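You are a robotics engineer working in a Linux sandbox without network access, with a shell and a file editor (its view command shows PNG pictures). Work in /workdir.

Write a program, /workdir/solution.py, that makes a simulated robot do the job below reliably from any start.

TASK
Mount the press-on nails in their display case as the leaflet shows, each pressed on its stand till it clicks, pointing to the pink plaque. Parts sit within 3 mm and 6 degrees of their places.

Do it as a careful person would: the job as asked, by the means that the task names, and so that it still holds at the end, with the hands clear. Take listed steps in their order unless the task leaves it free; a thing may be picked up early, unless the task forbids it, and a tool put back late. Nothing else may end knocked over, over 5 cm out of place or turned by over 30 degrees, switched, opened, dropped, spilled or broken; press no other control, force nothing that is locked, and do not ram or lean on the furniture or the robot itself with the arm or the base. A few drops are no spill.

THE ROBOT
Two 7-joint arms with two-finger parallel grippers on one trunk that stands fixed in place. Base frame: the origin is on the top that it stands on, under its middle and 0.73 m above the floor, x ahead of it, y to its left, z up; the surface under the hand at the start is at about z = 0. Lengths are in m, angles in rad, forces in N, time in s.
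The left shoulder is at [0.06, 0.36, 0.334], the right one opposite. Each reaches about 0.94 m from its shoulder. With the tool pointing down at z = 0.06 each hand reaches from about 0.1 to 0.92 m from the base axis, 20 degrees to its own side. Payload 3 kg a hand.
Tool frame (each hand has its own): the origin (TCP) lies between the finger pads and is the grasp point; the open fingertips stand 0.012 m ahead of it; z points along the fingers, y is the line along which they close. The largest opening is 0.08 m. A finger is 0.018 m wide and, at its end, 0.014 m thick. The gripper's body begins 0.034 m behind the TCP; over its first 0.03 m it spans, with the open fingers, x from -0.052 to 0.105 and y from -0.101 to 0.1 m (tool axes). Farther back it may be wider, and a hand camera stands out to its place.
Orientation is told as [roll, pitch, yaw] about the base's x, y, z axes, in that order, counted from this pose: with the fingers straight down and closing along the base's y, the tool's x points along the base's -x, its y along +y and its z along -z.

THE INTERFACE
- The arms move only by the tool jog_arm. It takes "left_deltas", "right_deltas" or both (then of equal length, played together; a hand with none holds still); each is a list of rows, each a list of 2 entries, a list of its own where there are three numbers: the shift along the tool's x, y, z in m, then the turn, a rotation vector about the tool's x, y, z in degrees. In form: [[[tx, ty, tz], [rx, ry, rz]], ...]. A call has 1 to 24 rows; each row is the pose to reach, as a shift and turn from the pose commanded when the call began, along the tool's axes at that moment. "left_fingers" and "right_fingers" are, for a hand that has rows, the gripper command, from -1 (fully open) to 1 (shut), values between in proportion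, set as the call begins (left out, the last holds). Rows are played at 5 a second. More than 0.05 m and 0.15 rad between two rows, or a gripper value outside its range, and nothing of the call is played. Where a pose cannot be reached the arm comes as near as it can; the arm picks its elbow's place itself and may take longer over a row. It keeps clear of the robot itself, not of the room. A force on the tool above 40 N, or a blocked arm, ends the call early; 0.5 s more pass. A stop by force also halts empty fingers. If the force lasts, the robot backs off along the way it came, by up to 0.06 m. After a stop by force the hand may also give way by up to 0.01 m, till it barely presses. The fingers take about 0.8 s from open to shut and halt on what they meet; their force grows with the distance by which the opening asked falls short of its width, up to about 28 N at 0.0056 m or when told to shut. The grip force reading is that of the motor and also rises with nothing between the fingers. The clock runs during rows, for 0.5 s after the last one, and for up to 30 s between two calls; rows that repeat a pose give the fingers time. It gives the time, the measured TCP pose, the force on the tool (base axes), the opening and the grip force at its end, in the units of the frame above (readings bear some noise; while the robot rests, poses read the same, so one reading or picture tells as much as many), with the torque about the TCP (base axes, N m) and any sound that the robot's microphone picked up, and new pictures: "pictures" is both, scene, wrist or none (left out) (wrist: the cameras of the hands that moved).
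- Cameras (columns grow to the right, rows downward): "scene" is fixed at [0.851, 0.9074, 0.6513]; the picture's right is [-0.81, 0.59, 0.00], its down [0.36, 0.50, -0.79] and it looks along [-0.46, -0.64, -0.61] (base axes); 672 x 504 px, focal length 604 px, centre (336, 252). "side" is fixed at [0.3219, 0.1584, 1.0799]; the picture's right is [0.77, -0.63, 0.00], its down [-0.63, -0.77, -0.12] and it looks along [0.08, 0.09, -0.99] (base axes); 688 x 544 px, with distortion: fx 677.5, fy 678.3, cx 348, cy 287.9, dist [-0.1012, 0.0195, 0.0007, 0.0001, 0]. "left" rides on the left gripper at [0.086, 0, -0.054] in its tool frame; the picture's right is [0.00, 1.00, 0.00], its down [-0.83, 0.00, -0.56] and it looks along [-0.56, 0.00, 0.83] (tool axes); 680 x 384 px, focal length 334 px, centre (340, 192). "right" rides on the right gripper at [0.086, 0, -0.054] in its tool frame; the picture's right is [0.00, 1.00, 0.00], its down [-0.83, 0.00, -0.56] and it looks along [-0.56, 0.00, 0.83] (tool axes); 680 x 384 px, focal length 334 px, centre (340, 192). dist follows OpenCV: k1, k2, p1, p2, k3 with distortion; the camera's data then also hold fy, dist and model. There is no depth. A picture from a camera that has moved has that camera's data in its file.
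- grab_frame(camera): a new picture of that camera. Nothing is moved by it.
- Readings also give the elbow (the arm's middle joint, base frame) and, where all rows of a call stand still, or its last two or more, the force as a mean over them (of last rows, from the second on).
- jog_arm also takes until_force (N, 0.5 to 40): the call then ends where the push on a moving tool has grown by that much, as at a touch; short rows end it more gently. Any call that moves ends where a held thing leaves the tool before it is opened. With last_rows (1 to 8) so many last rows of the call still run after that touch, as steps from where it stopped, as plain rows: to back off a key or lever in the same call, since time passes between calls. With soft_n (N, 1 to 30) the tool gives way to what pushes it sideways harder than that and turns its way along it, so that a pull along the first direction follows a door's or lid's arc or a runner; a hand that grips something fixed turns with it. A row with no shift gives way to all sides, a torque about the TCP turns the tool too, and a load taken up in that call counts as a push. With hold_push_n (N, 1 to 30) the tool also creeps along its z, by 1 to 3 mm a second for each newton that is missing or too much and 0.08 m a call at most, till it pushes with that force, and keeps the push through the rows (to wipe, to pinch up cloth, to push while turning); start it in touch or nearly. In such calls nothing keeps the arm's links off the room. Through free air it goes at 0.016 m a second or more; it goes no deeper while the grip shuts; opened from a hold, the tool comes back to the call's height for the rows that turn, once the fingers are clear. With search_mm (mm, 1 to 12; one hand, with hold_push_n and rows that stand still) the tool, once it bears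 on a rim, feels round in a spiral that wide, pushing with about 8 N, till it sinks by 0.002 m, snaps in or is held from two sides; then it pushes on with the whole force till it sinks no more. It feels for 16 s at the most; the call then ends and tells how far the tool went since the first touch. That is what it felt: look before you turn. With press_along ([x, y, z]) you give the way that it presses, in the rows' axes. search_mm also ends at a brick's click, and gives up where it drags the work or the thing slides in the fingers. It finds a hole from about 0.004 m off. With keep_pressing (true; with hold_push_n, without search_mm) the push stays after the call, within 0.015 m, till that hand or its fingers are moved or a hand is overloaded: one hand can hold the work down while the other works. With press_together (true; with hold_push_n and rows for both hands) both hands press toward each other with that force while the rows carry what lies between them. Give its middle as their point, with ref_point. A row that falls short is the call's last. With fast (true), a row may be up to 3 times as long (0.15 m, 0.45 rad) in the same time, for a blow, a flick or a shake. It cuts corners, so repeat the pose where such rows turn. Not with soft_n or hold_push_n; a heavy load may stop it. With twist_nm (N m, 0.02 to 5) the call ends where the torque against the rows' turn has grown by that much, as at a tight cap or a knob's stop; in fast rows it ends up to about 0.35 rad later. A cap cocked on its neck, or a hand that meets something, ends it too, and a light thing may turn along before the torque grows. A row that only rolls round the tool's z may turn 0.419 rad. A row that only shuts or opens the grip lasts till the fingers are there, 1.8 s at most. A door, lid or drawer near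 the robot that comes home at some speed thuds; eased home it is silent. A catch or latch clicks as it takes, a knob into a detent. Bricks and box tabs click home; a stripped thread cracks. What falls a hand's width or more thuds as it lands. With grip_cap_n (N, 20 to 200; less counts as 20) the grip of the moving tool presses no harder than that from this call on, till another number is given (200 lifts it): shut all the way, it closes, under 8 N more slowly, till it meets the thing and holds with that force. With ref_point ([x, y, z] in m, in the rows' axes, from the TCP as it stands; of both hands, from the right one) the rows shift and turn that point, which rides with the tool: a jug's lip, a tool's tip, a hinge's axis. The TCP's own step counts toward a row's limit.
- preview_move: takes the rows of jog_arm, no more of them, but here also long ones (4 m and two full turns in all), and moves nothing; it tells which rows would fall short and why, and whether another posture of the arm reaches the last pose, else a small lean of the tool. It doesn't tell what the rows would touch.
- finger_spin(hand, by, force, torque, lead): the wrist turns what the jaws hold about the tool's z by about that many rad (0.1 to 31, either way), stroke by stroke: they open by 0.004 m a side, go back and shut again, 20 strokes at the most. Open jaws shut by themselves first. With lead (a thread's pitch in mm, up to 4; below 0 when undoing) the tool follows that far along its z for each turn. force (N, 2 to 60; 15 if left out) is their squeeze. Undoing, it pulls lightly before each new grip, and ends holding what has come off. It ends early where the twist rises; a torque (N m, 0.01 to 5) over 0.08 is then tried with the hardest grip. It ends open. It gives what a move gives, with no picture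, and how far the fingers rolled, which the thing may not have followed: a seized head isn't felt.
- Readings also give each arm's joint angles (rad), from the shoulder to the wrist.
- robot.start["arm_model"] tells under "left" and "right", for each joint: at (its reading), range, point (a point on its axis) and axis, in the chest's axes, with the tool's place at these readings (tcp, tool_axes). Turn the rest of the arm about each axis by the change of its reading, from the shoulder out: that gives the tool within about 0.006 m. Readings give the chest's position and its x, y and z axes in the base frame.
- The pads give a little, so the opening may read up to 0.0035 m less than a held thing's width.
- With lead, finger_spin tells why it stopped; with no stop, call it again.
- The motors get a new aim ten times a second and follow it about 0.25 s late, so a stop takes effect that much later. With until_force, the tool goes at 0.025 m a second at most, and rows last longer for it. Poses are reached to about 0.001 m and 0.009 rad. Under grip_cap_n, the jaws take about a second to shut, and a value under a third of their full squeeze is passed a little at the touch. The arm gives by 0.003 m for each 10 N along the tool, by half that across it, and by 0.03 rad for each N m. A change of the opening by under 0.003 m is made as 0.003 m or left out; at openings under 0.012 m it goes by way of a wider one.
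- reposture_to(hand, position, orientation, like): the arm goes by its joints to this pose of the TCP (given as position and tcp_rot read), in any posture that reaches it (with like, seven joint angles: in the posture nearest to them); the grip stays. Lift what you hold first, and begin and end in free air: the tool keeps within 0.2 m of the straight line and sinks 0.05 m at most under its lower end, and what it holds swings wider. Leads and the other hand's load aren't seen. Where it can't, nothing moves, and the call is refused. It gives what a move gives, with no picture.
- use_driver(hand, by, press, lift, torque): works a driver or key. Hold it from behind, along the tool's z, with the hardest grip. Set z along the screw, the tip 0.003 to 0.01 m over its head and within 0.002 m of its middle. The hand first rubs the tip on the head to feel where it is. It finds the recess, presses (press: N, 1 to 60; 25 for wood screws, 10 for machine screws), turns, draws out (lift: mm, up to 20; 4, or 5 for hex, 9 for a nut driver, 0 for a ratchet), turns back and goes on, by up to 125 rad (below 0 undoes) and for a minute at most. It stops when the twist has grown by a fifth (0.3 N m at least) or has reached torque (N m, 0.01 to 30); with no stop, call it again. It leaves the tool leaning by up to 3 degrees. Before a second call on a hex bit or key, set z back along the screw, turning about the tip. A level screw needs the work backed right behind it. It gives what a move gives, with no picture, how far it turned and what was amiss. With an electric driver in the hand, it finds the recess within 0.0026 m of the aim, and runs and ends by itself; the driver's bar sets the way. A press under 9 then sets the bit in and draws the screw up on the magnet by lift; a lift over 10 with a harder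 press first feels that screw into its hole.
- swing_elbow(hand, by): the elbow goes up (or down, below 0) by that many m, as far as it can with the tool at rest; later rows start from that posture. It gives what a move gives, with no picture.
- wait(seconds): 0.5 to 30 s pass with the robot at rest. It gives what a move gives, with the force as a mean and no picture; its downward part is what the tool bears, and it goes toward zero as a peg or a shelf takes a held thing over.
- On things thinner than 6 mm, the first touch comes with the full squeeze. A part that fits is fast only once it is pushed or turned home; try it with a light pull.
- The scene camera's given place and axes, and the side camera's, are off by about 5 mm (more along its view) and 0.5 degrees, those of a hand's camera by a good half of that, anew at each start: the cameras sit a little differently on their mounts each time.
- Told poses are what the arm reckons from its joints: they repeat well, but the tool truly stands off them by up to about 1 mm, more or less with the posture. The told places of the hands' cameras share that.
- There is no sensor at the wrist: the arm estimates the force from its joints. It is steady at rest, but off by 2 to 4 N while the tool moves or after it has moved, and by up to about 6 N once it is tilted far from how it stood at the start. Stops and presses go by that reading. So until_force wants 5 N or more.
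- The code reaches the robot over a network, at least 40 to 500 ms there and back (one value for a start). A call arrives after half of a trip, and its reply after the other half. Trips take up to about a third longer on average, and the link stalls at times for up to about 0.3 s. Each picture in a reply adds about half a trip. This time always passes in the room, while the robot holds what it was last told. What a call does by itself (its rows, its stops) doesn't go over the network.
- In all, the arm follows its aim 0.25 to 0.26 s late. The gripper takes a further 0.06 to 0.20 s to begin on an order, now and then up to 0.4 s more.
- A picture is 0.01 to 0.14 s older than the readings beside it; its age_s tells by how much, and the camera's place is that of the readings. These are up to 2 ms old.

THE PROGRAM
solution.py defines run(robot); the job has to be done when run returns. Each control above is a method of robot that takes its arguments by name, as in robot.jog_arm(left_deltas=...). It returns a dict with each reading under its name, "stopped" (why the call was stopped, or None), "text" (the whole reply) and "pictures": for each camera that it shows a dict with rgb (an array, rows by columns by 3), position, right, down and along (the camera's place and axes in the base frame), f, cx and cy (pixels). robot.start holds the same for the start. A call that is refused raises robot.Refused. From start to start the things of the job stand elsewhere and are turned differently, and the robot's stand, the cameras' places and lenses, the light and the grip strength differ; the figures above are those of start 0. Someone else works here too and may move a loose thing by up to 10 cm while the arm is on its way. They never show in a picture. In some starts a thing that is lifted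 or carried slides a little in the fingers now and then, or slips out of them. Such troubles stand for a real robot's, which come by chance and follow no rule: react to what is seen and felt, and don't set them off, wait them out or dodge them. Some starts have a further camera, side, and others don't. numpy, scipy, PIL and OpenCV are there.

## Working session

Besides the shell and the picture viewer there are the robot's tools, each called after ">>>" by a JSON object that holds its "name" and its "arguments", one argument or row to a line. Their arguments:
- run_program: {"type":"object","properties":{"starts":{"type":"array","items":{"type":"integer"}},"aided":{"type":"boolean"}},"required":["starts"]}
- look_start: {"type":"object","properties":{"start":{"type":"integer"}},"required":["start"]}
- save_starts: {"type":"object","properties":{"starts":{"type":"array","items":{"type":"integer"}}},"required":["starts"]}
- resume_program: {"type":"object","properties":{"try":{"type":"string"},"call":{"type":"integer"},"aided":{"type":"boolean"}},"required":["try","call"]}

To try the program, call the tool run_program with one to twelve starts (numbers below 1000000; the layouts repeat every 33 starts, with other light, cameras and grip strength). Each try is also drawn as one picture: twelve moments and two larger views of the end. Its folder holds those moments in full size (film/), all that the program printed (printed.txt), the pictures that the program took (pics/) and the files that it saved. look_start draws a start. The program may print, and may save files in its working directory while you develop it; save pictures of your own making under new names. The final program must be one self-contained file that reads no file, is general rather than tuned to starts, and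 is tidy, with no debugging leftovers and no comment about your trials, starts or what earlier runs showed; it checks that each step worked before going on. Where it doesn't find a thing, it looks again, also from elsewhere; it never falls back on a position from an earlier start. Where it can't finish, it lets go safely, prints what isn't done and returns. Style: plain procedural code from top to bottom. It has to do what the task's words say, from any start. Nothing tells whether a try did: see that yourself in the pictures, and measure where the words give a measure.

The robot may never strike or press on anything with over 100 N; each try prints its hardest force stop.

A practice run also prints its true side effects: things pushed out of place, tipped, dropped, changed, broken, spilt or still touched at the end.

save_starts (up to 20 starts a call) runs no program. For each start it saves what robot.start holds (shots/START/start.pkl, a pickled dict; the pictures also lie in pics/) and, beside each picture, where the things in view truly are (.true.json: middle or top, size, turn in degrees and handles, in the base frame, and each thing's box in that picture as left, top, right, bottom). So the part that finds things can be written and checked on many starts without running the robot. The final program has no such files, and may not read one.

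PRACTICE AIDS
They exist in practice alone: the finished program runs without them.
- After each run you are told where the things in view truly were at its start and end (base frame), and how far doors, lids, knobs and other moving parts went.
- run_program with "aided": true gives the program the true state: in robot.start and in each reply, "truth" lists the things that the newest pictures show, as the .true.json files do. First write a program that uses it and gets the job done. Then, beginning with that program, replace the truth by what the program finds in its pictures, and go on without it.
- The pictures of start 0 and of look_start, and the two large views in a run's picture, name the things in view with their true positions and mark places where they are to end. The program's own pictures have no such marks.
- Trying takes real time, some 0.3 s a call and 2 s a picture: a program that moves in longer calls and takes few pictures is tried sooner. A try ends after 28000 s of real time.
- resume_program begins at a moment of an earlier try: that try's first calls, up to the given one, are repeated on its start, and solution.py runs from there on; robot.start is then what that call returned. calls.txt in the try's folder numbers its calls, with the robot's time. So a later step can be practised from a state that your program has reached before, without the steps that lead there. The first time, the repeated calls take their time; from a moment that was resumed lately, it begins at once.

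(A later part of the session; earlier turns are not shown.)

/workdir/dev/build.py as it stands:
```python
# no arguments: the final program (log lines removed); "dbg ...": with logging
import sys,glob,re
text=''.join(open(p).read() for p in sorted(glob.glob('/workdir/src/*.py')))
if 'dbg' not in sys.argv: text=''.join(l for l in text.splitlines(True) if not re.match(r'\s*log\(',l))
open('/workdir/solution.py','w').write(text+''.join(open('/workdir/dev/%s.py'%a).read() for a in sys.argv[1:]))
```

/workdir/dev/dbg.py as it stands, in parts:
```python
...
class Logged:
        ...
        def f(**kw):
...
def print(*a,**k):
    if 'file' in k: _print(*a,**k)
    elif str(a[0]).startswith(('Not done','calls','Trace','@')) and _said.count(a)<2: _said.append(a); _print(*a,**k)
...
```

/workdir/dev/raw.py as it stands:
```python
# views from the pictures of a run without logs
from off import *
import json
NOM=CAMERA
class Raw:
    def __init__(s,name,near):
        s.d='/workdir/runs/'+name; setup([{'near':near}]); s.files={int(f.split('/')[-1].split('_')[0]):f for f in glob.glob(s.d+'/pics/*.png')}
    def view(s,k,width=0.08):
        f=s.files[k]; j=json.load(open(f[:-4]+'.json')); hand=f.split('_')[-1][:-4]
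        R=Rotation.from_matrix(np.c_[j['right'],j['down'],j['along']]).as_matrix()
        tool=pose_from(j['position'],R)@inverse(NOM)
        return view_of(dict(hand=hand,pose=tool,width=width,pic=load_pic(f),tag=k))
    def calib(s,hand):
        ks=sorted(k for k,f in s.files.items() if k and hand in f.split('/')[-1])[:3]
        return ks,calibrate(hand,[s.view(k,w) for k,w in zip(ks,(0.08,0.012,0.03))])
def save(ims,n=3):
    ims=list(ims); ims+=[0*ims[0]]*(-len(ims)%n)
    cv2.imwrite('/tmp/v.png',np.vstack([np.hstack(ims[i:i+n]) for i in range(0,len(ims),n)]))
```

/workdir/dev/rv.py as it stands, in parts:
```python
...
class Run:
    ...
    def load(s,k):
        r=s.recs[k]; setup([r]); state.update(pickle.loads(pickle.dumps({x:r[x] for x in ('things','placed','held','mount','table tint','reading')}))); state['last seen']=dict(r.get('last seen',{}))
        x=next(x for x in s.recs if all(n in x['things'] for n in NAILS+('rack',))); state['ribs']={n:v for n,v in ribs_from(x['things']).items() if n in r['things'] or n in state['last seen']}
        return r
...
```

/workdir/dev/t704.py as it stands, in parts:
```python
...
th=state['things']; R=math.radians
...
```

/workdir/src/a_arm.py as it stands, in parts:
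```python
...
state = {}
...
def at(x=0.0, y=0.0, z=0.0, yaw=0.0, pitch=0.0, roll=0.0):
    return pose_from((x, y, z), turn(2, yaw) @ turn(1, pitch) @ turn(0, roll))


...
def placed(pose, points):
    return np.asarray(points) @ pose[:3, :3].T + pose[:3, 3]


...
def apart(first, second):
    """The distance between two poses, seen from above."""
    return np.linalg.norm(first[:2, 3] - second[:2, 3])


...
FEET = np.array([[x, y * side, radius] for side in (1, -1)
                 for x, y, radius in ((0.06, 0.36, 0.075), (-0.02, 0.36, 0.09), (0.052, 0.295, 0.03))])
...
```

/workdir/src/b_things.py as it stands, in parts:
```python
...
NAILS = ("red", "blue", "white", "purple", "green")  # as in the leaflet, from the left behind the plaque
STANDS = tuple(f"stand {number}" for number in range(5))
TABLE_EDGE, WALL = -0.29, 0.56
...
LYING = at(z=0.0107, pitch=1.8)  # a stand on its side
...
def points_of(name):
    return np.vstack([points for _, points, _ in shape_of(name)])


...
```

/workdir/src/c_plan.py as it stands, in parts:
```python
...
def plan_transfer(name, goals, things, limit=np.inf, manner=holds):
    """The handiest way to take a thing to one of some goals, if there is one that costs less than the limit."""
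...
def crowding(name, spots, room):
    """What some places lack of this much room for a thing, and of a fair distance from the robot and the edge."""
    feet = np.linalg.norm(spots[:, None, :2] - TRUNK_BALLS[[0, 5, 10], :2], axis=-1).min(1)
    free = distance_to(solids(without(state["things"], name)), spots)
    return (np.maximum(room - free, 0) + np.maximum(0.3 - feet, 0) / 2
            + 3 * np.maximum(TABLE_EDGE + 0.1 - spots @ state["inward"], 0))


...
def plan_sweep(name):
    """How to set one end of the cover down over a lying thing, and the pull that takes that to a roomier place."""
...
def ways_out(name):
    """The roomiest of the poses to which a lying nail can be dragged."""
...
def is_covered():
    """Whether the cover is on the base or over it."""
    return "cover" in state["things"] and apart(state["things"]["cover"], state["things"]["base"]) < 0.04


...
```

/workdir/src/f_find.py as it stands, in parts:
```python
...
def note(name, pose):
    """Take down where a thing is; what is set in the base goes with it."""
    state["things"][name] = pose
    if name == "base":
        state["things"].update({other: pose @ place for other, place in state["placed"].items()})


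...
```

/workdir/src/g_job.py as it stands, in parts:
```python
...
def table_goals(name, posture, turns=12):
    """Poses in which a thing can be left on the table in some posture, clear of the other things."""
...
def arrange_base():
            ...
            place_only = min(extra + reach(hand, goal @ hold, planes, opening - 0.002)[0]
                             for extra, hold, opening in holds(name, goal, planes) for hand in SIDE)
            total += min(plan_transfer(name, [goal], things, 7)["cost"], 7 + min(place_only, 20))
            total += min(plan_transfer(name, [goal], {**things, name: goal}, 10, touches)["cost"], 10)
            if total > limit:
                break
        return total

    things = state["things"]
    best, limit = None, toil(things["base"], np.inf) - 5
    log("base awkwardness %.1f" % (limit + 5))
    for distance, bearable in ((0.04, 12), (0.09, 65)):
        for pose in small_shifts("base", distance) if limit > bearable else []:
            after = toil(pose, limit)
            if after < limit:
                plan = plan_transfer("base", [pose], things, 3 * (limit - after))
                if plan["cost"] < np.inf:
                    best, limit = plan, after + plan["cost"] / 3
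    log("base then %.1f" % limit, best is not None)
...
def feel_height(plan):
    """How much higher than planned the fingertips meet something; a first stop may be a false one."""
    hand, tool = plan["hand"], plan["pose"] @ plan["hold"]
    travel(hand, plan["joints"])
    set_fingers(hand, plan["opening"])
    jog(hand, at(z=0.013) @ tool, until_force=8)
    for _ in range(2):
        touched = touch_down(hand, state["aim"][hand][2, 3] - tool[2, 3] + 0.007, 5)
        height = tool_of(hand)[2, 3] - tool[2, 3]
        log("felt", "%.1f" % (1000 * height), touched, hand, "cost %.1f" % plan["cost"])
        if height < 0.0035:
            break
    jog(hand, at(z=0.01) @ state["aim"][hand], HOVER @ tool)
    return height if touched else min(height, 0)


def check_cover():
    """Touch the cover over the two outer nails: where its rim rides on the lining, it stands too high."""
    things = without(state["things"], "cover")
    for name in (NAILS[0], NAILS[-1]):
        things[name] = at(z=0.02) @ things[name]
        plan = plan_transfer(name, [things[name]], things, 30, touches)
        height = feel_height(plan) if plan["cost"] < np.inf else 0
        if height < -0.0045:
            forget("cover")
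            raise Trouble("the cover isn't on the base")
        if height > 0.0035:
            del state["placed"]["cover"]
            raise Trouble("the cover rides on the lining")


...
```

```bash
cd /workdir; cat src/a_arm.py | sed -n 1,207p; ls runs/070_start745/pics | sed -n 28,40p
```

```text
"""Mounts the press-on nails in their display case: five stands, five nails, then the cover."""
import collections
import itertools
import math

import cv2
import numpy as np
from scipy.sparse.csgraph import dijkstra
from scipy.spatial.transform import Rotation

state = {}


class Trouble(Exception):
    """A step didn't go as it should."""


# ---------------------------------------------------------------- poses, as 4 x 4 matrices

def turn(axis, angle):
    """Rotation matrices about a coordinate axis."""
    cos, sin = np.cos(angle), np.sin(angle)
    i, j = (axis + 1) % 3, (axis + 2) % 3
    matrix = np.zeros(np.shape(angle) + (3, 3))
    matrix[..., axis, axis] = 1
    matrix[..., i, i] = matrix[..., j, j] = cos
    matrix[..., j, i] = sin
    matrix[..., i, j] = -sin
    return matrix


def pose_from(place, axes):
    pose = np.eye(4)
    pose[:3, :3], pose[:3, 3] = axes, place
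    return pose


def at(x=0.0, y=0.0, z=0.0, yaw=0.0, pitch=0.0, roll=0.0):
    return pose_from((x, y, z), turn(2, yaw) @ turn(1, pitch) @ turn(0, roll))


def nudge(change):
    """The pose for a shift and a rotation vector."""
    return pose_from(change[:3], Rotation.from_rotvec(change[3:]).as_matrix())


def between(start, end):
    """The shift and rotation vector from one pose to another, in the axes of the first."""
    change = inverse(start) @ end
    return np.r_[change[:3, 3], Rotation.from_matrix(change[:3, :3]).as_rotvec()]


def inverse(pose):
    return pose_from(-pose[:3, 3] @ pose[:3, :3], pose[:3, :3].T)


def placed(pose, points):
    return np.asarray(points) @ pose[:3, :3].T + pose[:3, 3]


def yaw_of(pose):
    return math.atan2(-pose[0, 1], pose[1, 1]) if abs(pose[2, 1]) < 0.99 else math.atan2(pose[1, 0], pose[0, 0])


def apart(first, second):
    """The distance between two poses, seen from above."""
    return np.linalg.norm(first[:2, 3] - second[:2, 3])


def difference(first, second):
    """How far one pose is from another; a turn counts as the shift of a point 0.05 m away."""
    return np.linalg.norm(between(first, second) * (1, 1, 1, 0.05, 0.05, 0.05))


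def turned(pose, count):
    """A pose at several turns about the upright line through it."""
    return [pose_from(pose[:3, 3], turn(2, 2 * math.pi * index / count) @ pose[:3, :3]) for index in range(count)]


def wrap(angle):
    return (angle + math.pi) % (2 * math.pi) - math.pi


# ---------------------------------------------------------------- the robot

SIDE = {"left": 1, "right": -1}
OTHER = {"left": "right", "right": "left"}
LOW = np.array([-2.862, -1.728, -2.862, 0.105, -2.862, -0.576, -3.648])
HIGH = np.array([2.862, 1.728, 2.862, 3.037, 2.862, 3.124, 2.077])
UPPER_ARM = np.array([0.0825, 0, 0.316])
FOREARM = np.array([-0.0825, 0, 0.384])
WRIST = np.array([-0.088, 0, 0.2072])
DOWNWARD = at(pitch=math.pi)
CAMERA = at(0.0864, 0, -0.0538, pitch=-0.597) @ at(yaw=math.pi / 2)

# Balls that fill an arm: link, place in the link's axes, radius.
ARM_BALLS = np.array(
    [[0, 0, 0.073, 0.014, 0.059], [0, 0, -0.06, 0, 0.055], [0, 0.01, 0, -0.08, 0.068], [1, 0, 0, 0.08, 0.065],
     [1, 0, 0, 0.16, 0.058], [2, -0.065, 0, -0.08, 0.058], [2, 0, 0.05, 0, 0.06], [2, 0, -0.05, 0, 0.06],
     [3, -0.05, 0, 0.06, 0.06], [3, -0.0825, 0, 0.12, 0.058], [3, -0.0825, 0, 0.18, 0.058],
     [4, 0, 0.06, -0.15, 0.04], [4, 0, 0.085, -0.08, 0.036], [4, 0, 0.08, 0.003, 0.047], [4, 0, 0, 0, 0.053],
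     [5, -0.045, 0, 0, 0.048], [5, -0.087, 0, -0.031, 0.044], [5, -0.087, 0, 0.02, 0.045],
     [6, 0, 0, -0.125, 0.046], [6, 0, 0.06, -0.125, 0.031], [6, -0.034, 0, -0.051, 0.02],
     [6, -0.034, 0, -0.075, 0.02], [6, 0.086, 0, -0.065, 0.024]]
    + [[6, 0, y, -0.072, 0.031] for y in np.linspace(-0.071, 0.071, 5)]
    + [[6, 0, y, -0.052, 0.018] for y in np.linspace(-0.083, 0.083, 7)])
# Balls that fill the arms' feet and the mast between them: place, radius, and how far off the robot keeps its arms.
TRUNK_BALLS = np.array(
    [[x, 0.36 * side, *rest] for side in (1, -1) for x, *rest in
     ((0.06, 0.03, 0.075, 0.108), (0.06, 0.085, 0.068, 0.108), (0.06, 0.14, 0.06, 0.107), (0.06, 0.2, 0.06, 0.082),
      (-0.02, 0.04, 0.09, 0.11))]
    + [[0.02 - 0.2 * z, 0, z, 0.015, 0.022] for z in np.arange(0.1, 1.1, 0.035)])
# Circles that cover the ground under the arms' feet: place, radius.
FEET = np.array([[x, y * side, radius] for side in (1, -1)
                 for x, y, radius in ((0.06, 0.36, 0.075), (-0.02, 0.36, 0.09), (0.052, 0.295, 0.03))])


def shoulder(hand):
    return np.array([0.06, 0.36 * SIDE[hand], 0.334])


def link_frames(hand, joints):
    """Origin and axes of the seven links; the last is the tool."""
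    axes = [np.eye(3)]
    for i in range(7):
        angle = joints[..., i]
        axes.append(axes[-1] @ (turn(1, angle) if i % 2 else turn(2, -SIDE[hand] * angle)))
    root = shoulder(hand) + 0 * axes[1][..., 0]
    elbow = root + axes[3] @ UPPER_ARM
    wrist = elbow + axes[4] @ FOREARM
    return list(zip([root, root, elbow, elbow, wrist, wrist, wrist + axes[6] @ WRIST], axes[1:]))


def postures(hand, tool):
    """The joint angles that give this tool pose, for many angles of the last joint."""
    sign = -SIDE[hand]
    q7 = np.arange(LOW[6] + 0.03, HIGH[6], 0.05)
    sixth = tool[:3, :3] @ turn(2, -sign * q7)
    span = tool[:3, 3] - sixth @ WRIST - shoulder(hand)
    a, b = np.linalg.norm(UPPER_ARM), np.linalg.norm(FOREARM)
    bend = math.atan2(UPPER_ARM[0], UPPER_ARM[2]) - math.atan2(FOREARM[0], FOREARM[2])
    with np.errstate(invalid="ignore"):
        q4 = bend + np.arccos(((span ** 2).sum(1) - a * a - b * b) / (2 * a * b))
        span4 = turn(1, -q4) @ UPPER_ARM + FOREARM
        span6 = np.einsum("nij,ni->nj", sixth, span)
        twist = np.arcsin(-span6[:, 1] / span4[:, 0])
    found = []
    for q5 in (twist, math.pi - twist):
        q6 = np.arctan2(span4[:, 0] * np.cos(q5), span4[:, 2]) - np.arctan2(span6[:, 0], span6[:, 2])
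        third = sixth @ turn(1, -q6) @ turn(2, -q5) @ turn(1, -q4)
        for s in (1, -1):
            q1 = np.arctan2(s * third[:, 1, 2], s * third[:, 0, 2])
            q2 = s * np.arccos(np.clip(third[:, 2, 2], -1, 1))
            q3 = np.arctan2(s * third[:, 2, 1], -s * third[:, 2, 0])
            found.append(np.stack([sign * q1, q2, sign * q3, q4, sign * q5, q6, q7], 1))
    middle = (LOW + HIGH) / 2
    joints = middle + wrap(np.concatenate(found) - middle)
    return joints[((joints > LOW) & (joints < HIGH)).all(1)]


def lowered(hand, joints, depth):
    """The postures to which a jog straight down leads, as it turns the joints no more than it has to."""
    for _ in range(4):
        frames = link_frames(hand, joints)
        axes = np.stack([own[..., 1] if i % 2 else -SIDE[hand] * own[..., 2] for i, (_, own) in enumerate(frames)], 1)
        levers = frames[6][0][:, None] - np.stack([frames[i][0] for i in (0, 0, 0, 3, 4, 5, 6)], 1)
        motion = np.concatenate([np.cross(axes, levers), axes], -1)
        upward = (motion @ np.linalg.inv(motion.swapaxes(1, 2) @ motion + 1e-6 * np.eye(6)))[..., 2]
        joints = joints - upward * depth / 4
    return joints


def arm_balls(hand, joints):
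    """Where the arm's balls are; the left arm mirrors the right one up to the hand."""
    centres = []
    for link, (origin, axes) in enumerate(link_frames(hand, joints)):
        own = ARM_BALLS[ARM_BALLS[:, 0] == link, 1:4] * (1, 1 if link == 6 else -SIDE[hand], 1)
        centres.append(origin[..., None, :] + own @ axes.swapaxes(-1, -2))
    return np.concatenate(centres, -2)


def gaps(centres, radii, others, other_radii):
    """For each posture, the smallest gap between two sets of balls."""
    squares = ((centres ** 2).sum(-1)[..., None] + (others ** 2).sum(-1)[..., None, :]
               - 2 * centres @ others.swapaxes(-1, -2))
    return (np.sqrt(np.abs(squares)) - radii[:, None] - other_radii).min((-1, -2))


def own_gap(hand, joints, other_joints):
    """For each posture, how much nearer the robot would let the arm come to the rest of it."""
    centres, radii = arm_balls(hand, joints), ARM_BALLS[:, 4]
    others = np.vstack([TRUNK_BALLS[:, :3], arm_balls(OTHER[hand], other_joints)])
    return np.minimum(gaps(centres[:, 4:], radii[4:], others, np.r_[TRUNK_BALLS[:, 4], radii + 0.023]),
                      gaps(centres[:, 13:], radii[13:], centres[:, :5], radii[:5] + 0.024))


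def joints_of(hand):
    return np.array(state["reading"][hand + "_joint angles"])


def tool_of(hand):
    roll, pitch, yaw = state["reading"][hand + "_tcp_rot"]
    return at(*state["reading"][hand + "_position"], yaw, pitch, roll) @ DOWNWARD


def width_of(hand):
    return state["reading"][hand + "_width"]
029_right.png
037_left.json
037_left.png
039_left.json
039_left.png
041_left.json
041_left.png
047_left.json
047_left.png
049_left.json
049_left.png
062_left.json
062_left.png
```

```bash
cd /workdir; ls runs/070_start745/pics | grep png | sed -n 28,42p | tr '\n' ' '; cat src/b_things.py | sed -n 95,166p; cd dev; python3 - <<'EOF'
from PIL import Image
import glob
a=sorted(glob.glob('/workdir/runs/070_start745/pics/1[123]*.png'))
print([x[-14:] for x in a])
b=sorted(glob.glob('/workdir/runs/070_start744/pics/15*.png'))
print([x[-14:] for x in b])
EOF
```

```text
109_left.png 116_left.png 120_left.png 122_left.png 132_right.png 135_right.png 137_right.png 139_right.png 141_right.png 143_right.png 150_left.png 162_right.png 164_right.png 166_right.png 168_right.png     return pose_from((0, 0, -(points_of(name) @ pose[2, :3]).min()), pose[:3, :3])


def seat(index):
    """Where a stand belongs, in the base's axes."""
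    return at((index - 2) * PITCH, 0, PLINTH)


MAST_FOOT = rings((0.042, 0), (0.042, 0.09))
MAST_PLATE = box(0.184, 0.052, 0.09, 0.104) - (0.018, 0, 0)


def room_point(along, inward, height=0.0):
    """A point given along the wall and toward it."""
    return along * state["along"] + inward * state["inward"] + (0, 0, height)


def bounds(points, yaw=0.0, lean=0.0):
    """Six planes that bound some points and all below them; the one in front may lean back."""
    normals = np.array([[1, 0, 0], [-1, 0, 0], [0, 1, 0], [0, -1, 0], [0, 0, 1], [0, -math.cos(lean), math.sin(lean)]])
    normals = normals @ turn(2, yaw).T
    return np.c_[normals, (points @ normals.T).max(0)]


def free_ribs():
    """The ribs that the nails have left, in the rack's axes."""
    known = {**state["last seen"], **state["things"]}
    return [rib for nail, rib in state["ribs"].items() if not is_on_rib(known[nail])]


def solids(things):
    """Everything that an arm has to keep clear of."""
    wall = pose_from(room_point(0.3, WALL), np.c_[state["along"], state["inward"], (0, 0, 1)])
    blocks = [box(3, 1, 0, 2, 0.5), box(3, 0.22, 0, 0.13)]
    if "leaflet" not in things:
        blocks += [box(0.8, 0.55, 0, 0.27) + (0.15, 0, 0), box(3, 3, 0, 0.085)]
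    shelf = np.array([[*-state["inward"], 0.13 - WALL]] * 3 + [[0, 0, -1, -0.71]] * 3)
    found = [shelf, bounds(MAST_FOOT), bounds(MAST_PLATE)]
    found += [bounds(placed(wall, block), yaw_of(wall)) for block in blocks]
    for name, pose in things.items():
        points, yaw = points_of(name), yaw_of(pose)
        if name in STANDS and is_upright(pose):
            points, yaw = points[np.linalg.norm(points[:, :2], axis=1) < 0.007], yaw_of(things.get("base", pose))
        if name == "base":
            found.append(bounds(placed(pose, points[points[:, 2] > PLINTH]), yaw))
            points = points[points[:, 2] <= PLINTH]
        if name == "rack":
            found += [bounds(placed(pose @ rib, RIB_ROOM), yaw) for rib in state["ribs"].values()]
        found.append(bounds(placed(pose, points), yaw, 0.52 if name == "leaflet" else 0.0))
    return np.array(found)


def without(things, *names):
    return {name: pose for name, pose in things.items() if name not in names}


def distance_to(planes, points):
    """How far each point is from the nearest of these solids."""
    sides = planes.swapaxes(0, 1)
    over = sides[..., :3] @ points.reshape(-1, 3).T - sides[..., 3:]
    return over.max(0).min(0).reshape(points.shape[:-1])


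def floor_under(point, planes):
    """The height of what lies below a point."""
    heights = np.arange(0, point[2], 0.0005)
    return heights[distance_to(planes, np.outer(heights, (0, 0, 1)) + point * (1, 1, 0)) <= 0].max(initial=0)


def place_of(name):
    """Where a nail or the cover belongs, in the base's axes."""
    return at(z=PLINTH) if name == "cover" else seat(NAILS.index(name)) @ at(0, -0.0018, ON_STAND - PLINTH)
['s/116_left.png', 's/120_left.png', 's/122_left.png', '/132_right.png', '/135_right.png', '/137_right.png', '/139_right.png']
['/159_right.png']
```

```bash
cd /workdir/dev; python3 - <<'EOF'
from rv import Run
from PIL import Image
r=Run('070_start745'); q=Run('070_start744')
ims=[Image.open(f if isinstance(f,str) and f.endswith('png') else str(f).replace('.json','.png')) for f in (r.files[30],r.files[35],q.files[40],q.files[43])]
W=Image.new('RGB',(1360,768))
for i,m in enumerate(ims): W.paste(m,(680*(i%2),384*(i//2)))
W.save('/tmp/v.png')
EOF
```

```text
(no output)
```

View /tmp/v.png

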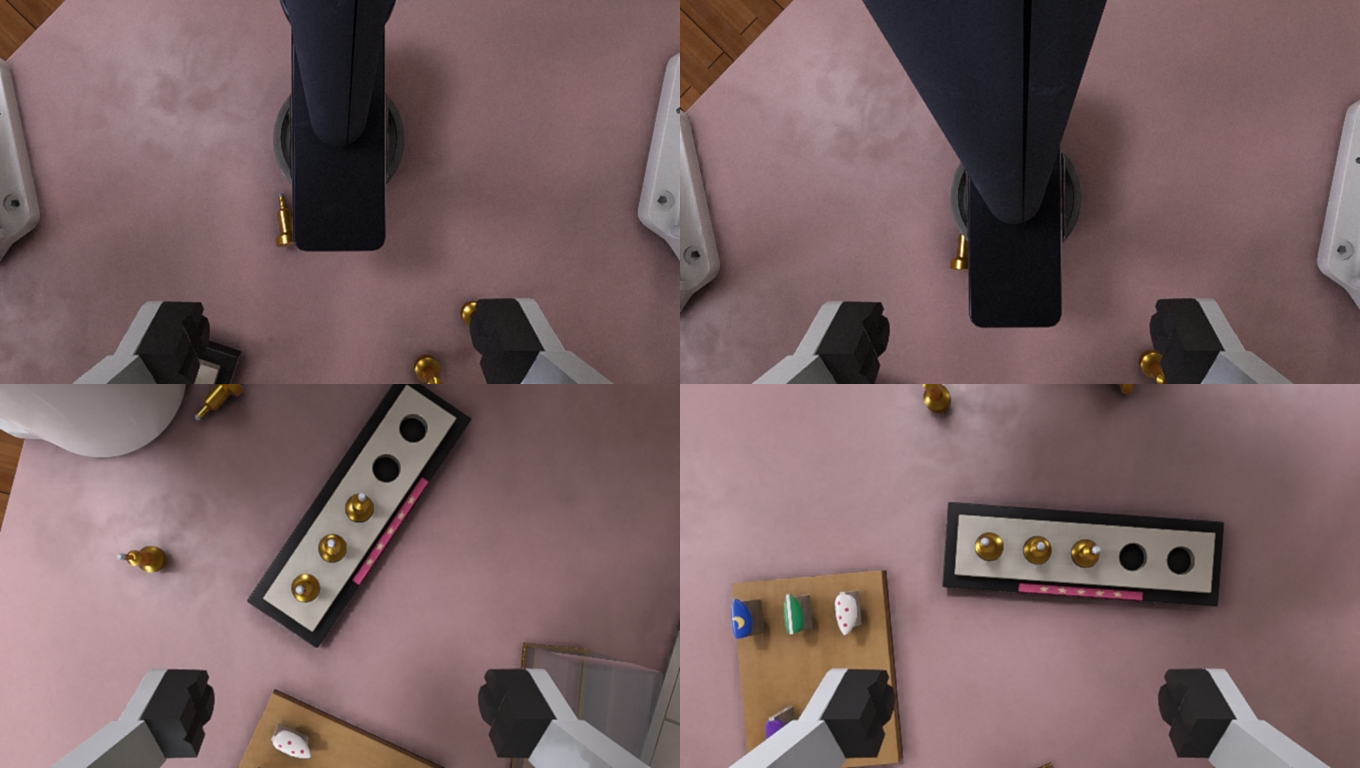

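```bash
cd /workdir; cat > /tmp/e.py <<'EOF'
import sys; sys.path.insert(0,'/workdir/dev'); from ed import *
sub(C,'''    return "cover" in state["things"] and apart(state["things"]["cover"], state["things"]["base"]) < 0.04
''','''    things = state["things"]
    return "cover" in things and "base" in things and apart(things["cover"], things["base"]) < 0.04
''')
sub(G,'''        if height < 0.0035:
''','''        if height < 0.004:
''')
sub(G,'''        if height > 0.0035:
''','''        if height > 0.004:
''')
EOF
python3 /tmp/e.py; ls -t dev/*.py | head -30 | tr '\n' ' '; grep -l plan_sweep dev/*.py; sed -n 1,94p src/b_things.py
```

```text
dev/exp_cover2.py dev/cv3.py dev/en2.py dev/en1.py dev/lw1.py dev/cv1.py dev/nw1.py dev/sh1.py dev/exp_drop3.py dev/inhand.py dev/t711.py dev/up1.py dev/cov2.py dev/t704.py dev/st1.py dev/raw.py dev/crop.py dev/exp_topple.py dev/exp_slow.py dev/tc.py dev/tc2.py dev/exp_sweep.py dev/ortho.py dev/st4.py dev/st3.py dev/st2.py dev/exp_cover.py dev/k7.py dev/k6.py dev/lf.py dev/exp_sweep.py


# ---------------------------------------------------------------- the things

NAILS = ("red", "blue", "white", "purple", "green")  # as in the leaflet, from the left behind the plaque
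STANDS = tuple(f"stand {number}" for number in range(5))
TABLE_EDGE, WALL = -0.29, 0.56
PITCH = 0.038
PLINTH = 0.014
ON_RIB = 0.0302
ON_STAND = 0.058
END_OPENING, END_GRIP = 0.042, 0.0256  # the openings to ask before and for a grip on a nail's ends
LYING = at(z=0.0107, pitch=1.8)  # a stand on its side
TOPPLED = [at(0, 0.034, 0.027, roll=math.pi / 2), at(z=0.068, roll=math.pi)]  # the cover on its side and on its top


def box(length, width, bottom, top, y=0.0):
    """Points along the long edges of a box."""
    return np.array([[x, y + side * width / 2, z] for x in np.linspace(-length / 2, length / 2, 9)
                     for side in (-1, 1) for z in (bottom, top)])


def rings(*profile, x=0.0):
    """Points on circles round an upright axis, each given by radius and height."""
    return np.array([[x + radius * math.cos(angle), radius * math.sin(angle), z] for radius, z in profile
                     for angle in np.arange(0, 2 * math.pi, math.pi / 12)])


def part(tint, points, wall=0.0):
    """A convex piece of a shape. A flat one tops a wall this high, or is the mouth of a hole if below 0."""
    return tint, points, wall


def shell(tint, width, stations=slice(None)):
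    """The two halves of a nail, which arches over its x and points along its -y."""
    outline = ((0.0148, 0.42), (0.0125, 0.75), (0.009, 0.95), (0.003, 1), (-0.003, 0.94), (-0.0075, 0.77),
               (-0.011, 0.56), (-0.015, 0.17))
    half = np.array([[out * width / 2, y, top - 0.0064 * out ** 1.6 - 4.8 * y ** 2]
                     for y, share in outline[stations] for out in np.linspace(0, share, 4) for top in (0.003, 0.0039)])
    return [part(tint, half), part(tint, half * (-1, 1, 1))]


def finger_pads(width):
    corners = ((0.0091, -0.0054), (0.0089, 0.0092), (0.0057, 0.012))
    pad = np.array([[way * x, width / 2 + y, z] for x, z in corners
                    for way, back in ((1, 0.0093), (-1, 0.0081)) for y in (0.0002, back)])
    return [part("dark", pad), part("dark", pad * (1, -1, 1))]


# Each shape lists its parts from the bottom up.
SHAPES = {
    "leaflet": [part("pale", box(0.42, 0.193, 0, 0)),
                part("pale", np.vstack([box(0.42, 0.193, 0, 0), box(0.42, 0.04, 0.265, 0.265, 0.0765)]))],
    "base": [part("dark", box(0.2255, 0.0695, PLINTH, PLINTH), PLINTH),
             part("plaque", box(0.101, 0.007, PLINTH, PLINTH, -0.0307), PLINTH),
             part("white", box(0.2032, 0.0472, 0.021, 0.021), 0.007)]
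    + [part("dark", rings((0.0112, 0.021), x=index * PITCH), -0.007) for index in range(-2, 3)],
    "rack": [part("wood", box(0.124, 0.16, 0.01, 0.01), 0.003)],
    "cover": [part("cover", box(0.21, 0.054, 0, 0.068))],
    "stand": [part("gold", rings((0.011, 0.0011), (0.011, 0.0075))),
              part("gold", rings((0.006, 0.0075), (0.006, 0.0295), (0.0025, 0.033))),
              part("gold", rings((0.0024, 0.033), (0.0024, 0.043))),
              part("white", rings((0.0026, 0.043), (0.0026, 0.0444), (0.0012, 0.047)))],
    "red": shell("red", 0.0177),
    "blue": shell("blue", 0.0149),
    "white": shell("snow", 0.0161),
    "purple": shell("purple", 0.0149, slice(6)) + shell("snow", 0.0149, slice(5, None)),
    "green": shell("green", 0.0137)}
RIB = box(0.0054, 0.0315, -0.02, 0.002)
RIB_ROOM = box(0.009, 0.035, -0.02, 0.002)
RIBS = [at(x, side * y, ON_RIB) for side in (1, -1)  # where a rib may stand on the rack, whichever way round that is
        for x, y in ((-0.04, 0.05), (0, 0.05), (0.04, 0.05), (-0.022, 0.04), (0.022, 0.04))]
COVER_RIM = ([part("rim", box(0.2102, 0.003, 0, 0.0027, side * 0.0257)) for side in (1, -1)]
             + [part("rim", box(0.003, 0.0544, 0, 0.0027) + (side * 0.1036, 0, 0)) for side in (1, -1)])


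def shape_of(name):
    return SHAPES[name.split()[0]]


def points_of(name):
    return np.vstack([points for _, points, _ in shape_of(name)])


def is_upright(pose):
    return pose[2, 2] > 0.9


def is_on_side(pose):
    return abs(pose[2, 1]) > 0.9


def grounded(name, pose):
    """A thing in the posture that it has in this pose, at the origin and touching the table."""
```

```bash
cd /workdir; cat dev/cov2.py; cat dev/exp_sweep.py
```

```text
from t704 import *
where=sys.argv[1]; N=int(sys.argv[2]); rng=np.random.default_rng(1)
if where=='base': note('base',at(.36,-.15,0,R(-45)))
res=[]; t0=time.time()
while len(res)<N:
    up=rng.random()<.5
    if where=='rack': p=th['rack']@at(rng.uniform(-.06,.06),rng.uniform(-.078,.078),.013,rng.uniform(0,6.28),0 if up else math.pi)
    else: p=th['base']@at(rng.uniform(-.1,.1),rng.uniform(-.022,.022),.024,rng.uniform(0,6.28),0 if up else math.pi)
    th['green']=p; pl=solids(without(th,'green'))
    pts=placed(p,points_of('green')*(.75,.75,1)); pts[:,2]=p[2,3]+.006
    if distance_to(pl,pts).min()<(-.0025 if where=='rack' else 0) or distance_to(pl,p[:3,3]+(0,0,.006))<.003: continue
    c=[]
    for m in (rough_holds,shoves):
        c.append(plan_transfer('green',table_goals('green',p),th,manner=m)['cost'])
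    res.append(c)
    if min(c)==np.inf: q=inverse(th[where])@p; print((q[:2,3]*1000).round(),round(math.degrees(yaw_of(q)))%180,end='; ')
res=np.array(res); print('\n',where,'rough %.2f shove %.2f any %.2f both %.2f'%(*(res<np.inf).mean(0),(res.min(1)<np.inf).mean(),(res.max(1)<np.inf).mean()),'%.1f s each'%((time.time()-t0)/N))

# ---- development only: parts are laid near an arm's foot, to practise sweeping them out
_carry=carry; _done=set(); _blocked={}; _skip=set()
def _foot(): return np.array([.06,.36*SIDE[state['near']]])
def carry(goals):
    held=state['held']; n,hand=held['name'],held['hand']
    if n not in _done and (n in ('red','blue','white') or n in STANDS and len(state['placed'])==4) and held['tries']:
        _done.add(n); planes=solids(without(state['things'],n)); rng=np.random.default_rng(len(_done)+int(1e6*sum(state['robot'].start['pictures']['scene']['position']))%99991)
        for r in (.14,.155,.17,.19):
            sp=[np.r_[_foot()+r*np.array([math.cos(b),-SIDE[state['near']]*math.sin(b)]),.005] for b in rng.uniform(-.4,1.7,5)]
            gs=[g for p in sp if distance_to(planes,p[None])[0]>.04 for g in turned(at(p[0],p[1],.025)@at(pitch=.7*(n in STANDS)),12)]
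            if gs and cheapest(hand,gs,held['hold'],planes,held['opening'])[0]<9:
                g=_carry(gs); jog(hand,g@held['hold']); log('plan DROP',n,r)
                state['held']=None; set_fingers(hand,width_of(hand)+.01); forget(n); _blocked[n]=2
                raise Trouble(f'the {n} was laid down (test)')
    return _carry(goals)
_pt=plan_transfer; _ps=plan_sweep; _cr=crowding; _so=sweep_out
def plan_transfer(name,*a,**k): return {'cost':np.inf,'name':name} if _blocked.get(name) else _pt(name,*a,**k)
def plan_sweep(name):
    global crowding
    if _blocked.get(name)==2:
        crowding=lambda n,spots,room: np.linalg.norm(spots[:,:2]-_foot(),axis=1)
        p=_ps(name); crowding=_cr
        if p['cost']<np.inf: return p
        _blocked[name]=1
    p=_ps(name)
    if p['cost']==np.inf: log('plan no sweep',name,np.linalg.norm(state['things'][name][:2,3]-_foot())); _blocked[name]=0
    return p
def sweep_out(name,plan):
    _blocked[name]=max(_blocked.get(name,0)-1,0); _so(name,plan)
_steps=steps_left; _missing=missing; _back=back_off
def steps_left(): return [s for s in _steps() if s[1][0] not in _skip and s[1][0] not in ('purple','green','cover')]
def missing(): return [n for n in _missing() if n not in _skip]
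def back_off():
    if steps_left():
        n=steps_left()[0][1][0]
        if not state['held'] and state['setbacks']>9: _skip.add(n); print('@skipped',n); log('TROUBLE skipped',n)
    _back()
```

```bash
cd /workdir; cat dev/t704.py | head -30
```

```text
from raw import *
r=Raw('065_start704','right'); print(r.calib('right'))
th=state['things']; R=math.radians
first={'rack':at(0.438,-0.434,0,R(-61)),'red':at(.46,-.396,.03,R(-61)),'blue':at(.412,-.494,.03,R(-61)),'white':at(.376,-.423,.03,R(119)),'purple':at(.485,-.432,.03,R(119)),'green':at(.393,-.459,.03,R(-61))}
state['ribs']=ribs_from(first); state['home']['rack']=first['rack']
th['rack']=at(.457,-.409,0,R(-44)); th['leaflet']=at(.652,-.049,0,R(-40)); th['cover']=at(.636,-.338,0,R(-43))
state['placed']={'stand %d'%i:seat(i) for i in range(5)}; state['placed'].update({n:place_of(n) for n in NAILS[:4]}); state['clicked']=set(NAILS[:4]); note('base',at(.262,-.121,0,R(-65)))
state['last seen']['green']=th['rack']@state['ribs']['green']
if __name__=='__main__':
  ims=[]
  for ks in ((711,713),(719,721)):
    vs=[r.view(k) for k in ks]; th.pop('green',None)
    find('green',vs,state['last seen']['green'][:3,3],0.2); p=th['green']; print(p[:3,3]*1000,math.degrees(yaw_of(p)),p[2,2],agreement(vs,shape_of('green'),p), (inverse(th['rack']@state['ribs']['green'])@p)[:3,3]*1000)
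    for v in vs: ims.append(draw(v,[(shape_of('green'),p,(0,0,255))]+[([part('white',RIB)],th['rack']@rib) for rib in state['ribs'].values()],around(v,p,110),5))
  save(ims,2)
  for m in (holds,rubs,rough_holds,shoves):
    goals=ways_out('green') if m is rubs else table_goals('green',p)
    pl=obstacles('green',goals[0],th); ways=m('green',p,pl)
    print(m.__name__,len(ways),plan_transfer('green',goals,th,manner=m)['cost'], sorted([round(1000*ball_gap([p@w[1]],finger_balls(w[2]),pl),1) for w in ways])[-4:])
```

```bash
cd /workdir; python3 dev/build.py dbg; cat > dev/cov3.py <<'EOF'
# map of which manner gets a fallen thing out, round the mast and the near foot
from t704 import *
name=sys.argv[1]; rng=np.random.default_rng(1)
note('base',at(.32,-.2,0,R(-45))); th['cover']=at(.538,-.205,0,R(-36))
if name in STANDS:
    for n in NAILS: state['placed'].pop(n,None); th[n]=th['rack']@state['ribs'][n]
    del state['placed'][name]; state['last seen']={name:at()}
t0=time.time(); tot=collections.Counter()
for x in np.arange(-.06,.21,.024):
    row=''
    for y in list(np.arange(.1,-.11,-.024))+list(np.arange(-.2,-.5,-.024)):
        p=at(x,y,0,rng.uniform(0,6.28))@(at(-.021)@LYING if name in STANDS else at(z=.003,pitch=math.pi*rng.integers(2)))
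        th[name]=p; pts=placed(p,points_of(name))
        if (np.linalg.norm(pts[:,None,:2]-FEET[:,:2],axis=-1)-FEET[:,2]).min()<-.003 or np.linalg.norm(pts[:,:2],axis=1).min()<.04: c='#'
        elif np.array([x,y,0])@state['inward']<TABLE_EDGE: c=' '
        else:
            c='X'
            for k,m in (('.',holds),('r',rough_holds),('u',rubs),('s',shoves)):
                if m is rubs and name in STANDS: continue
                pl=plan_transfer(name,ways_out(name) if m is rubs else table_goals(name,p)[::3],th,manner=m)
                if pl['cost']<np.inf:
                    c=k
                    if m is shoves:
                        l=crowding(name,np.array([p[:3,3],pl['goal'][:3,3]])*(1,1,0),.09)
                        if l[1]>l[0]: c='b'
                    break
            if c in 'Xb' and plan_sweep(name)['cost']<np.inf: c='w'
        row+=c; tot[c]+=1
    print('%5.2f'%x,row[:9],'|',row[9:],flush=True)
print(tot,time.time()-t0)
EOF
cd dev; (timeout 560 python3 cov3.py 'stand 4' > /tmp/c1.txt 2>&1 &  timeout 560 python3 cov3.py green > /tmp/c2.txt 2>&1; wait); cat /tmp/c1.txt /tmp/c2.txt
```

```text
([6, 8, 11], np.float32(0.7083443))
-0.06 rrbXXXswr | r.X########  
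-0.04 rrb####Xr | .rr######### 
-0.01 .rX####b. | ..X######### 
 0.01 .r#####rr | r.X######### 
 0.04 .r#####rr | .rr########  
 0.06 ..bXXXrr. | rrX########X 
 0.08 ..rXXrb.r | r.X########Xw
 0.11 ...rr...r | .rwX#######ws
 0.13 ...rr.r.. | .r.w#X####Xws
 0.16 ....r.... | ....wXXXXwwsw
 0.18 ......... | ....rwwwwwss.
 0.20 ......... | .r..r..rrrsrr
Counter({'#': 89, '.': 72, 'r': 44, 'X': 24, 'w': 15, ' ': 8, 's': 7, 'b': 5}) 391.1303217411041
([6, 8, 11], np.float32(0.7083443))
-0.06 .rbXXXXur | rru########  
-0.04 rrX###Xur | rru########  
-0.01 rr#####ur | rru########  
 0.01 rrX####ur | .rX########  
 0.04 .rX###Xu. | rrX########  
 0.06 .rwXXXXrr | rrX########w 
 0.08 ..uXXXwr. | .rwX#######ww
 0.11 ...rrrr.. | .rww######Xwu
 0.13 ......... | rrrwX####Xwwu
 0.16 ...r..... | .r.ruXXXwwwuu
 0.18 ......... | ....rwwwwwuur
 0.20 ........r | .rr.rrrruuur.
Counter({'#': 80, '.': 58, 'r': 49, 'X': 26, 'w': 20, 'u': 19, ' ': 11, 'b': 1}) 376.2229998111725
```

```bash
cd /workdir/dev; cat > /tmp/m.py <<'EOF'
import sys; sys.path.insert(0,'/workdir/dev')
from rv import *
import glob, json
from PIL import Image, ImageDraw
best=[]
for d in sorted(glob.glob('/workdir/runs/070_*')+glob.glob('/workdir/runs/069_*')):
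    for j in glob.glob(d+'/pics/*.json'):
        if 'true' in j: continue
        c=json.load(open(j))
        if 'position' not in c: continue
        p=np.array(c['position']); A=np.array([c['right'],c['down'],c['along']])
        q=A@(np.array([.04,0,.06])-p)
        if q[2]>0.05 and abs(q[0]/q[2])<.8 and abs(q[1]/q[2])<.4:
            best.append((p[2]/abs(p[1])+q[2],j,c))
best.sort(key=lambda b:b[0])
W=Image.new('RGB',(1200,800)); seen=set(); i=0
for s,j,c in best:
    k=j.split('/')[3]
    if k in seen: continue
    seen.add(k)
    p=np.array(c['position']); A=np.array([c['right'],c['down'],c['along']]); f=c['f']
    pr=lambda X:(lambda q:(c['cx']+f*q[0]/q[2],c['cy']+f*q[1]/q[2]))(A@(np.array(X)-p))
    u,v=pr([.03,0,.06]); h=.12*f/(A@(np.array([.04,0,.06])-p))[2]
    im=Image.open(j.replace('.json','.png')).convert('RGB').point(lambda x:255*(x/255)**.6).transform((400,400),Image.EXTENT,(u-h,v-h,u+h,v+h),Image.BICUBIC); D=ImageDraw.Draw(im)
    for X in [(.074,y,z) for y in(-.026,.026) for z in (0,.07,.09,.104)]:
        a,b=pr(X); a=(a-u+h)*200/h; b=(b-v+h)*200/h; D.ellipse((a-2,b-2,a+2,b+2),fill='red')
    W.paste(im,(400*(i%3),400*(i//3))); i+=1; print(round(s,2),j[-40:],p.round(2))
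    if i==6: break
W.save('/tmp/v.png')
EOF
python3 /tmp/m.py
```

```text
0.74 dir/runs/070_start741/pics/188_left.json [ 0.54 -0.15  0.05]
0.79 dir/runs/069_start729/pics/429_left.json [0.36 0.47 0.14]
0.92 dir/runs/070_start737/pics/179_left.json [ 0.36 -0.27  0.14]
0.93 dir/runs/069_start730/pics/563_left.json [0.4  0.45 0.17]
1.07 ir/runs/069_start726/pics/623_right.json [0.08 0.18 0.16]
1.27 dir/runs/069_start724/pics/115_left.json [ 0.2  -0.14  0.15]
```

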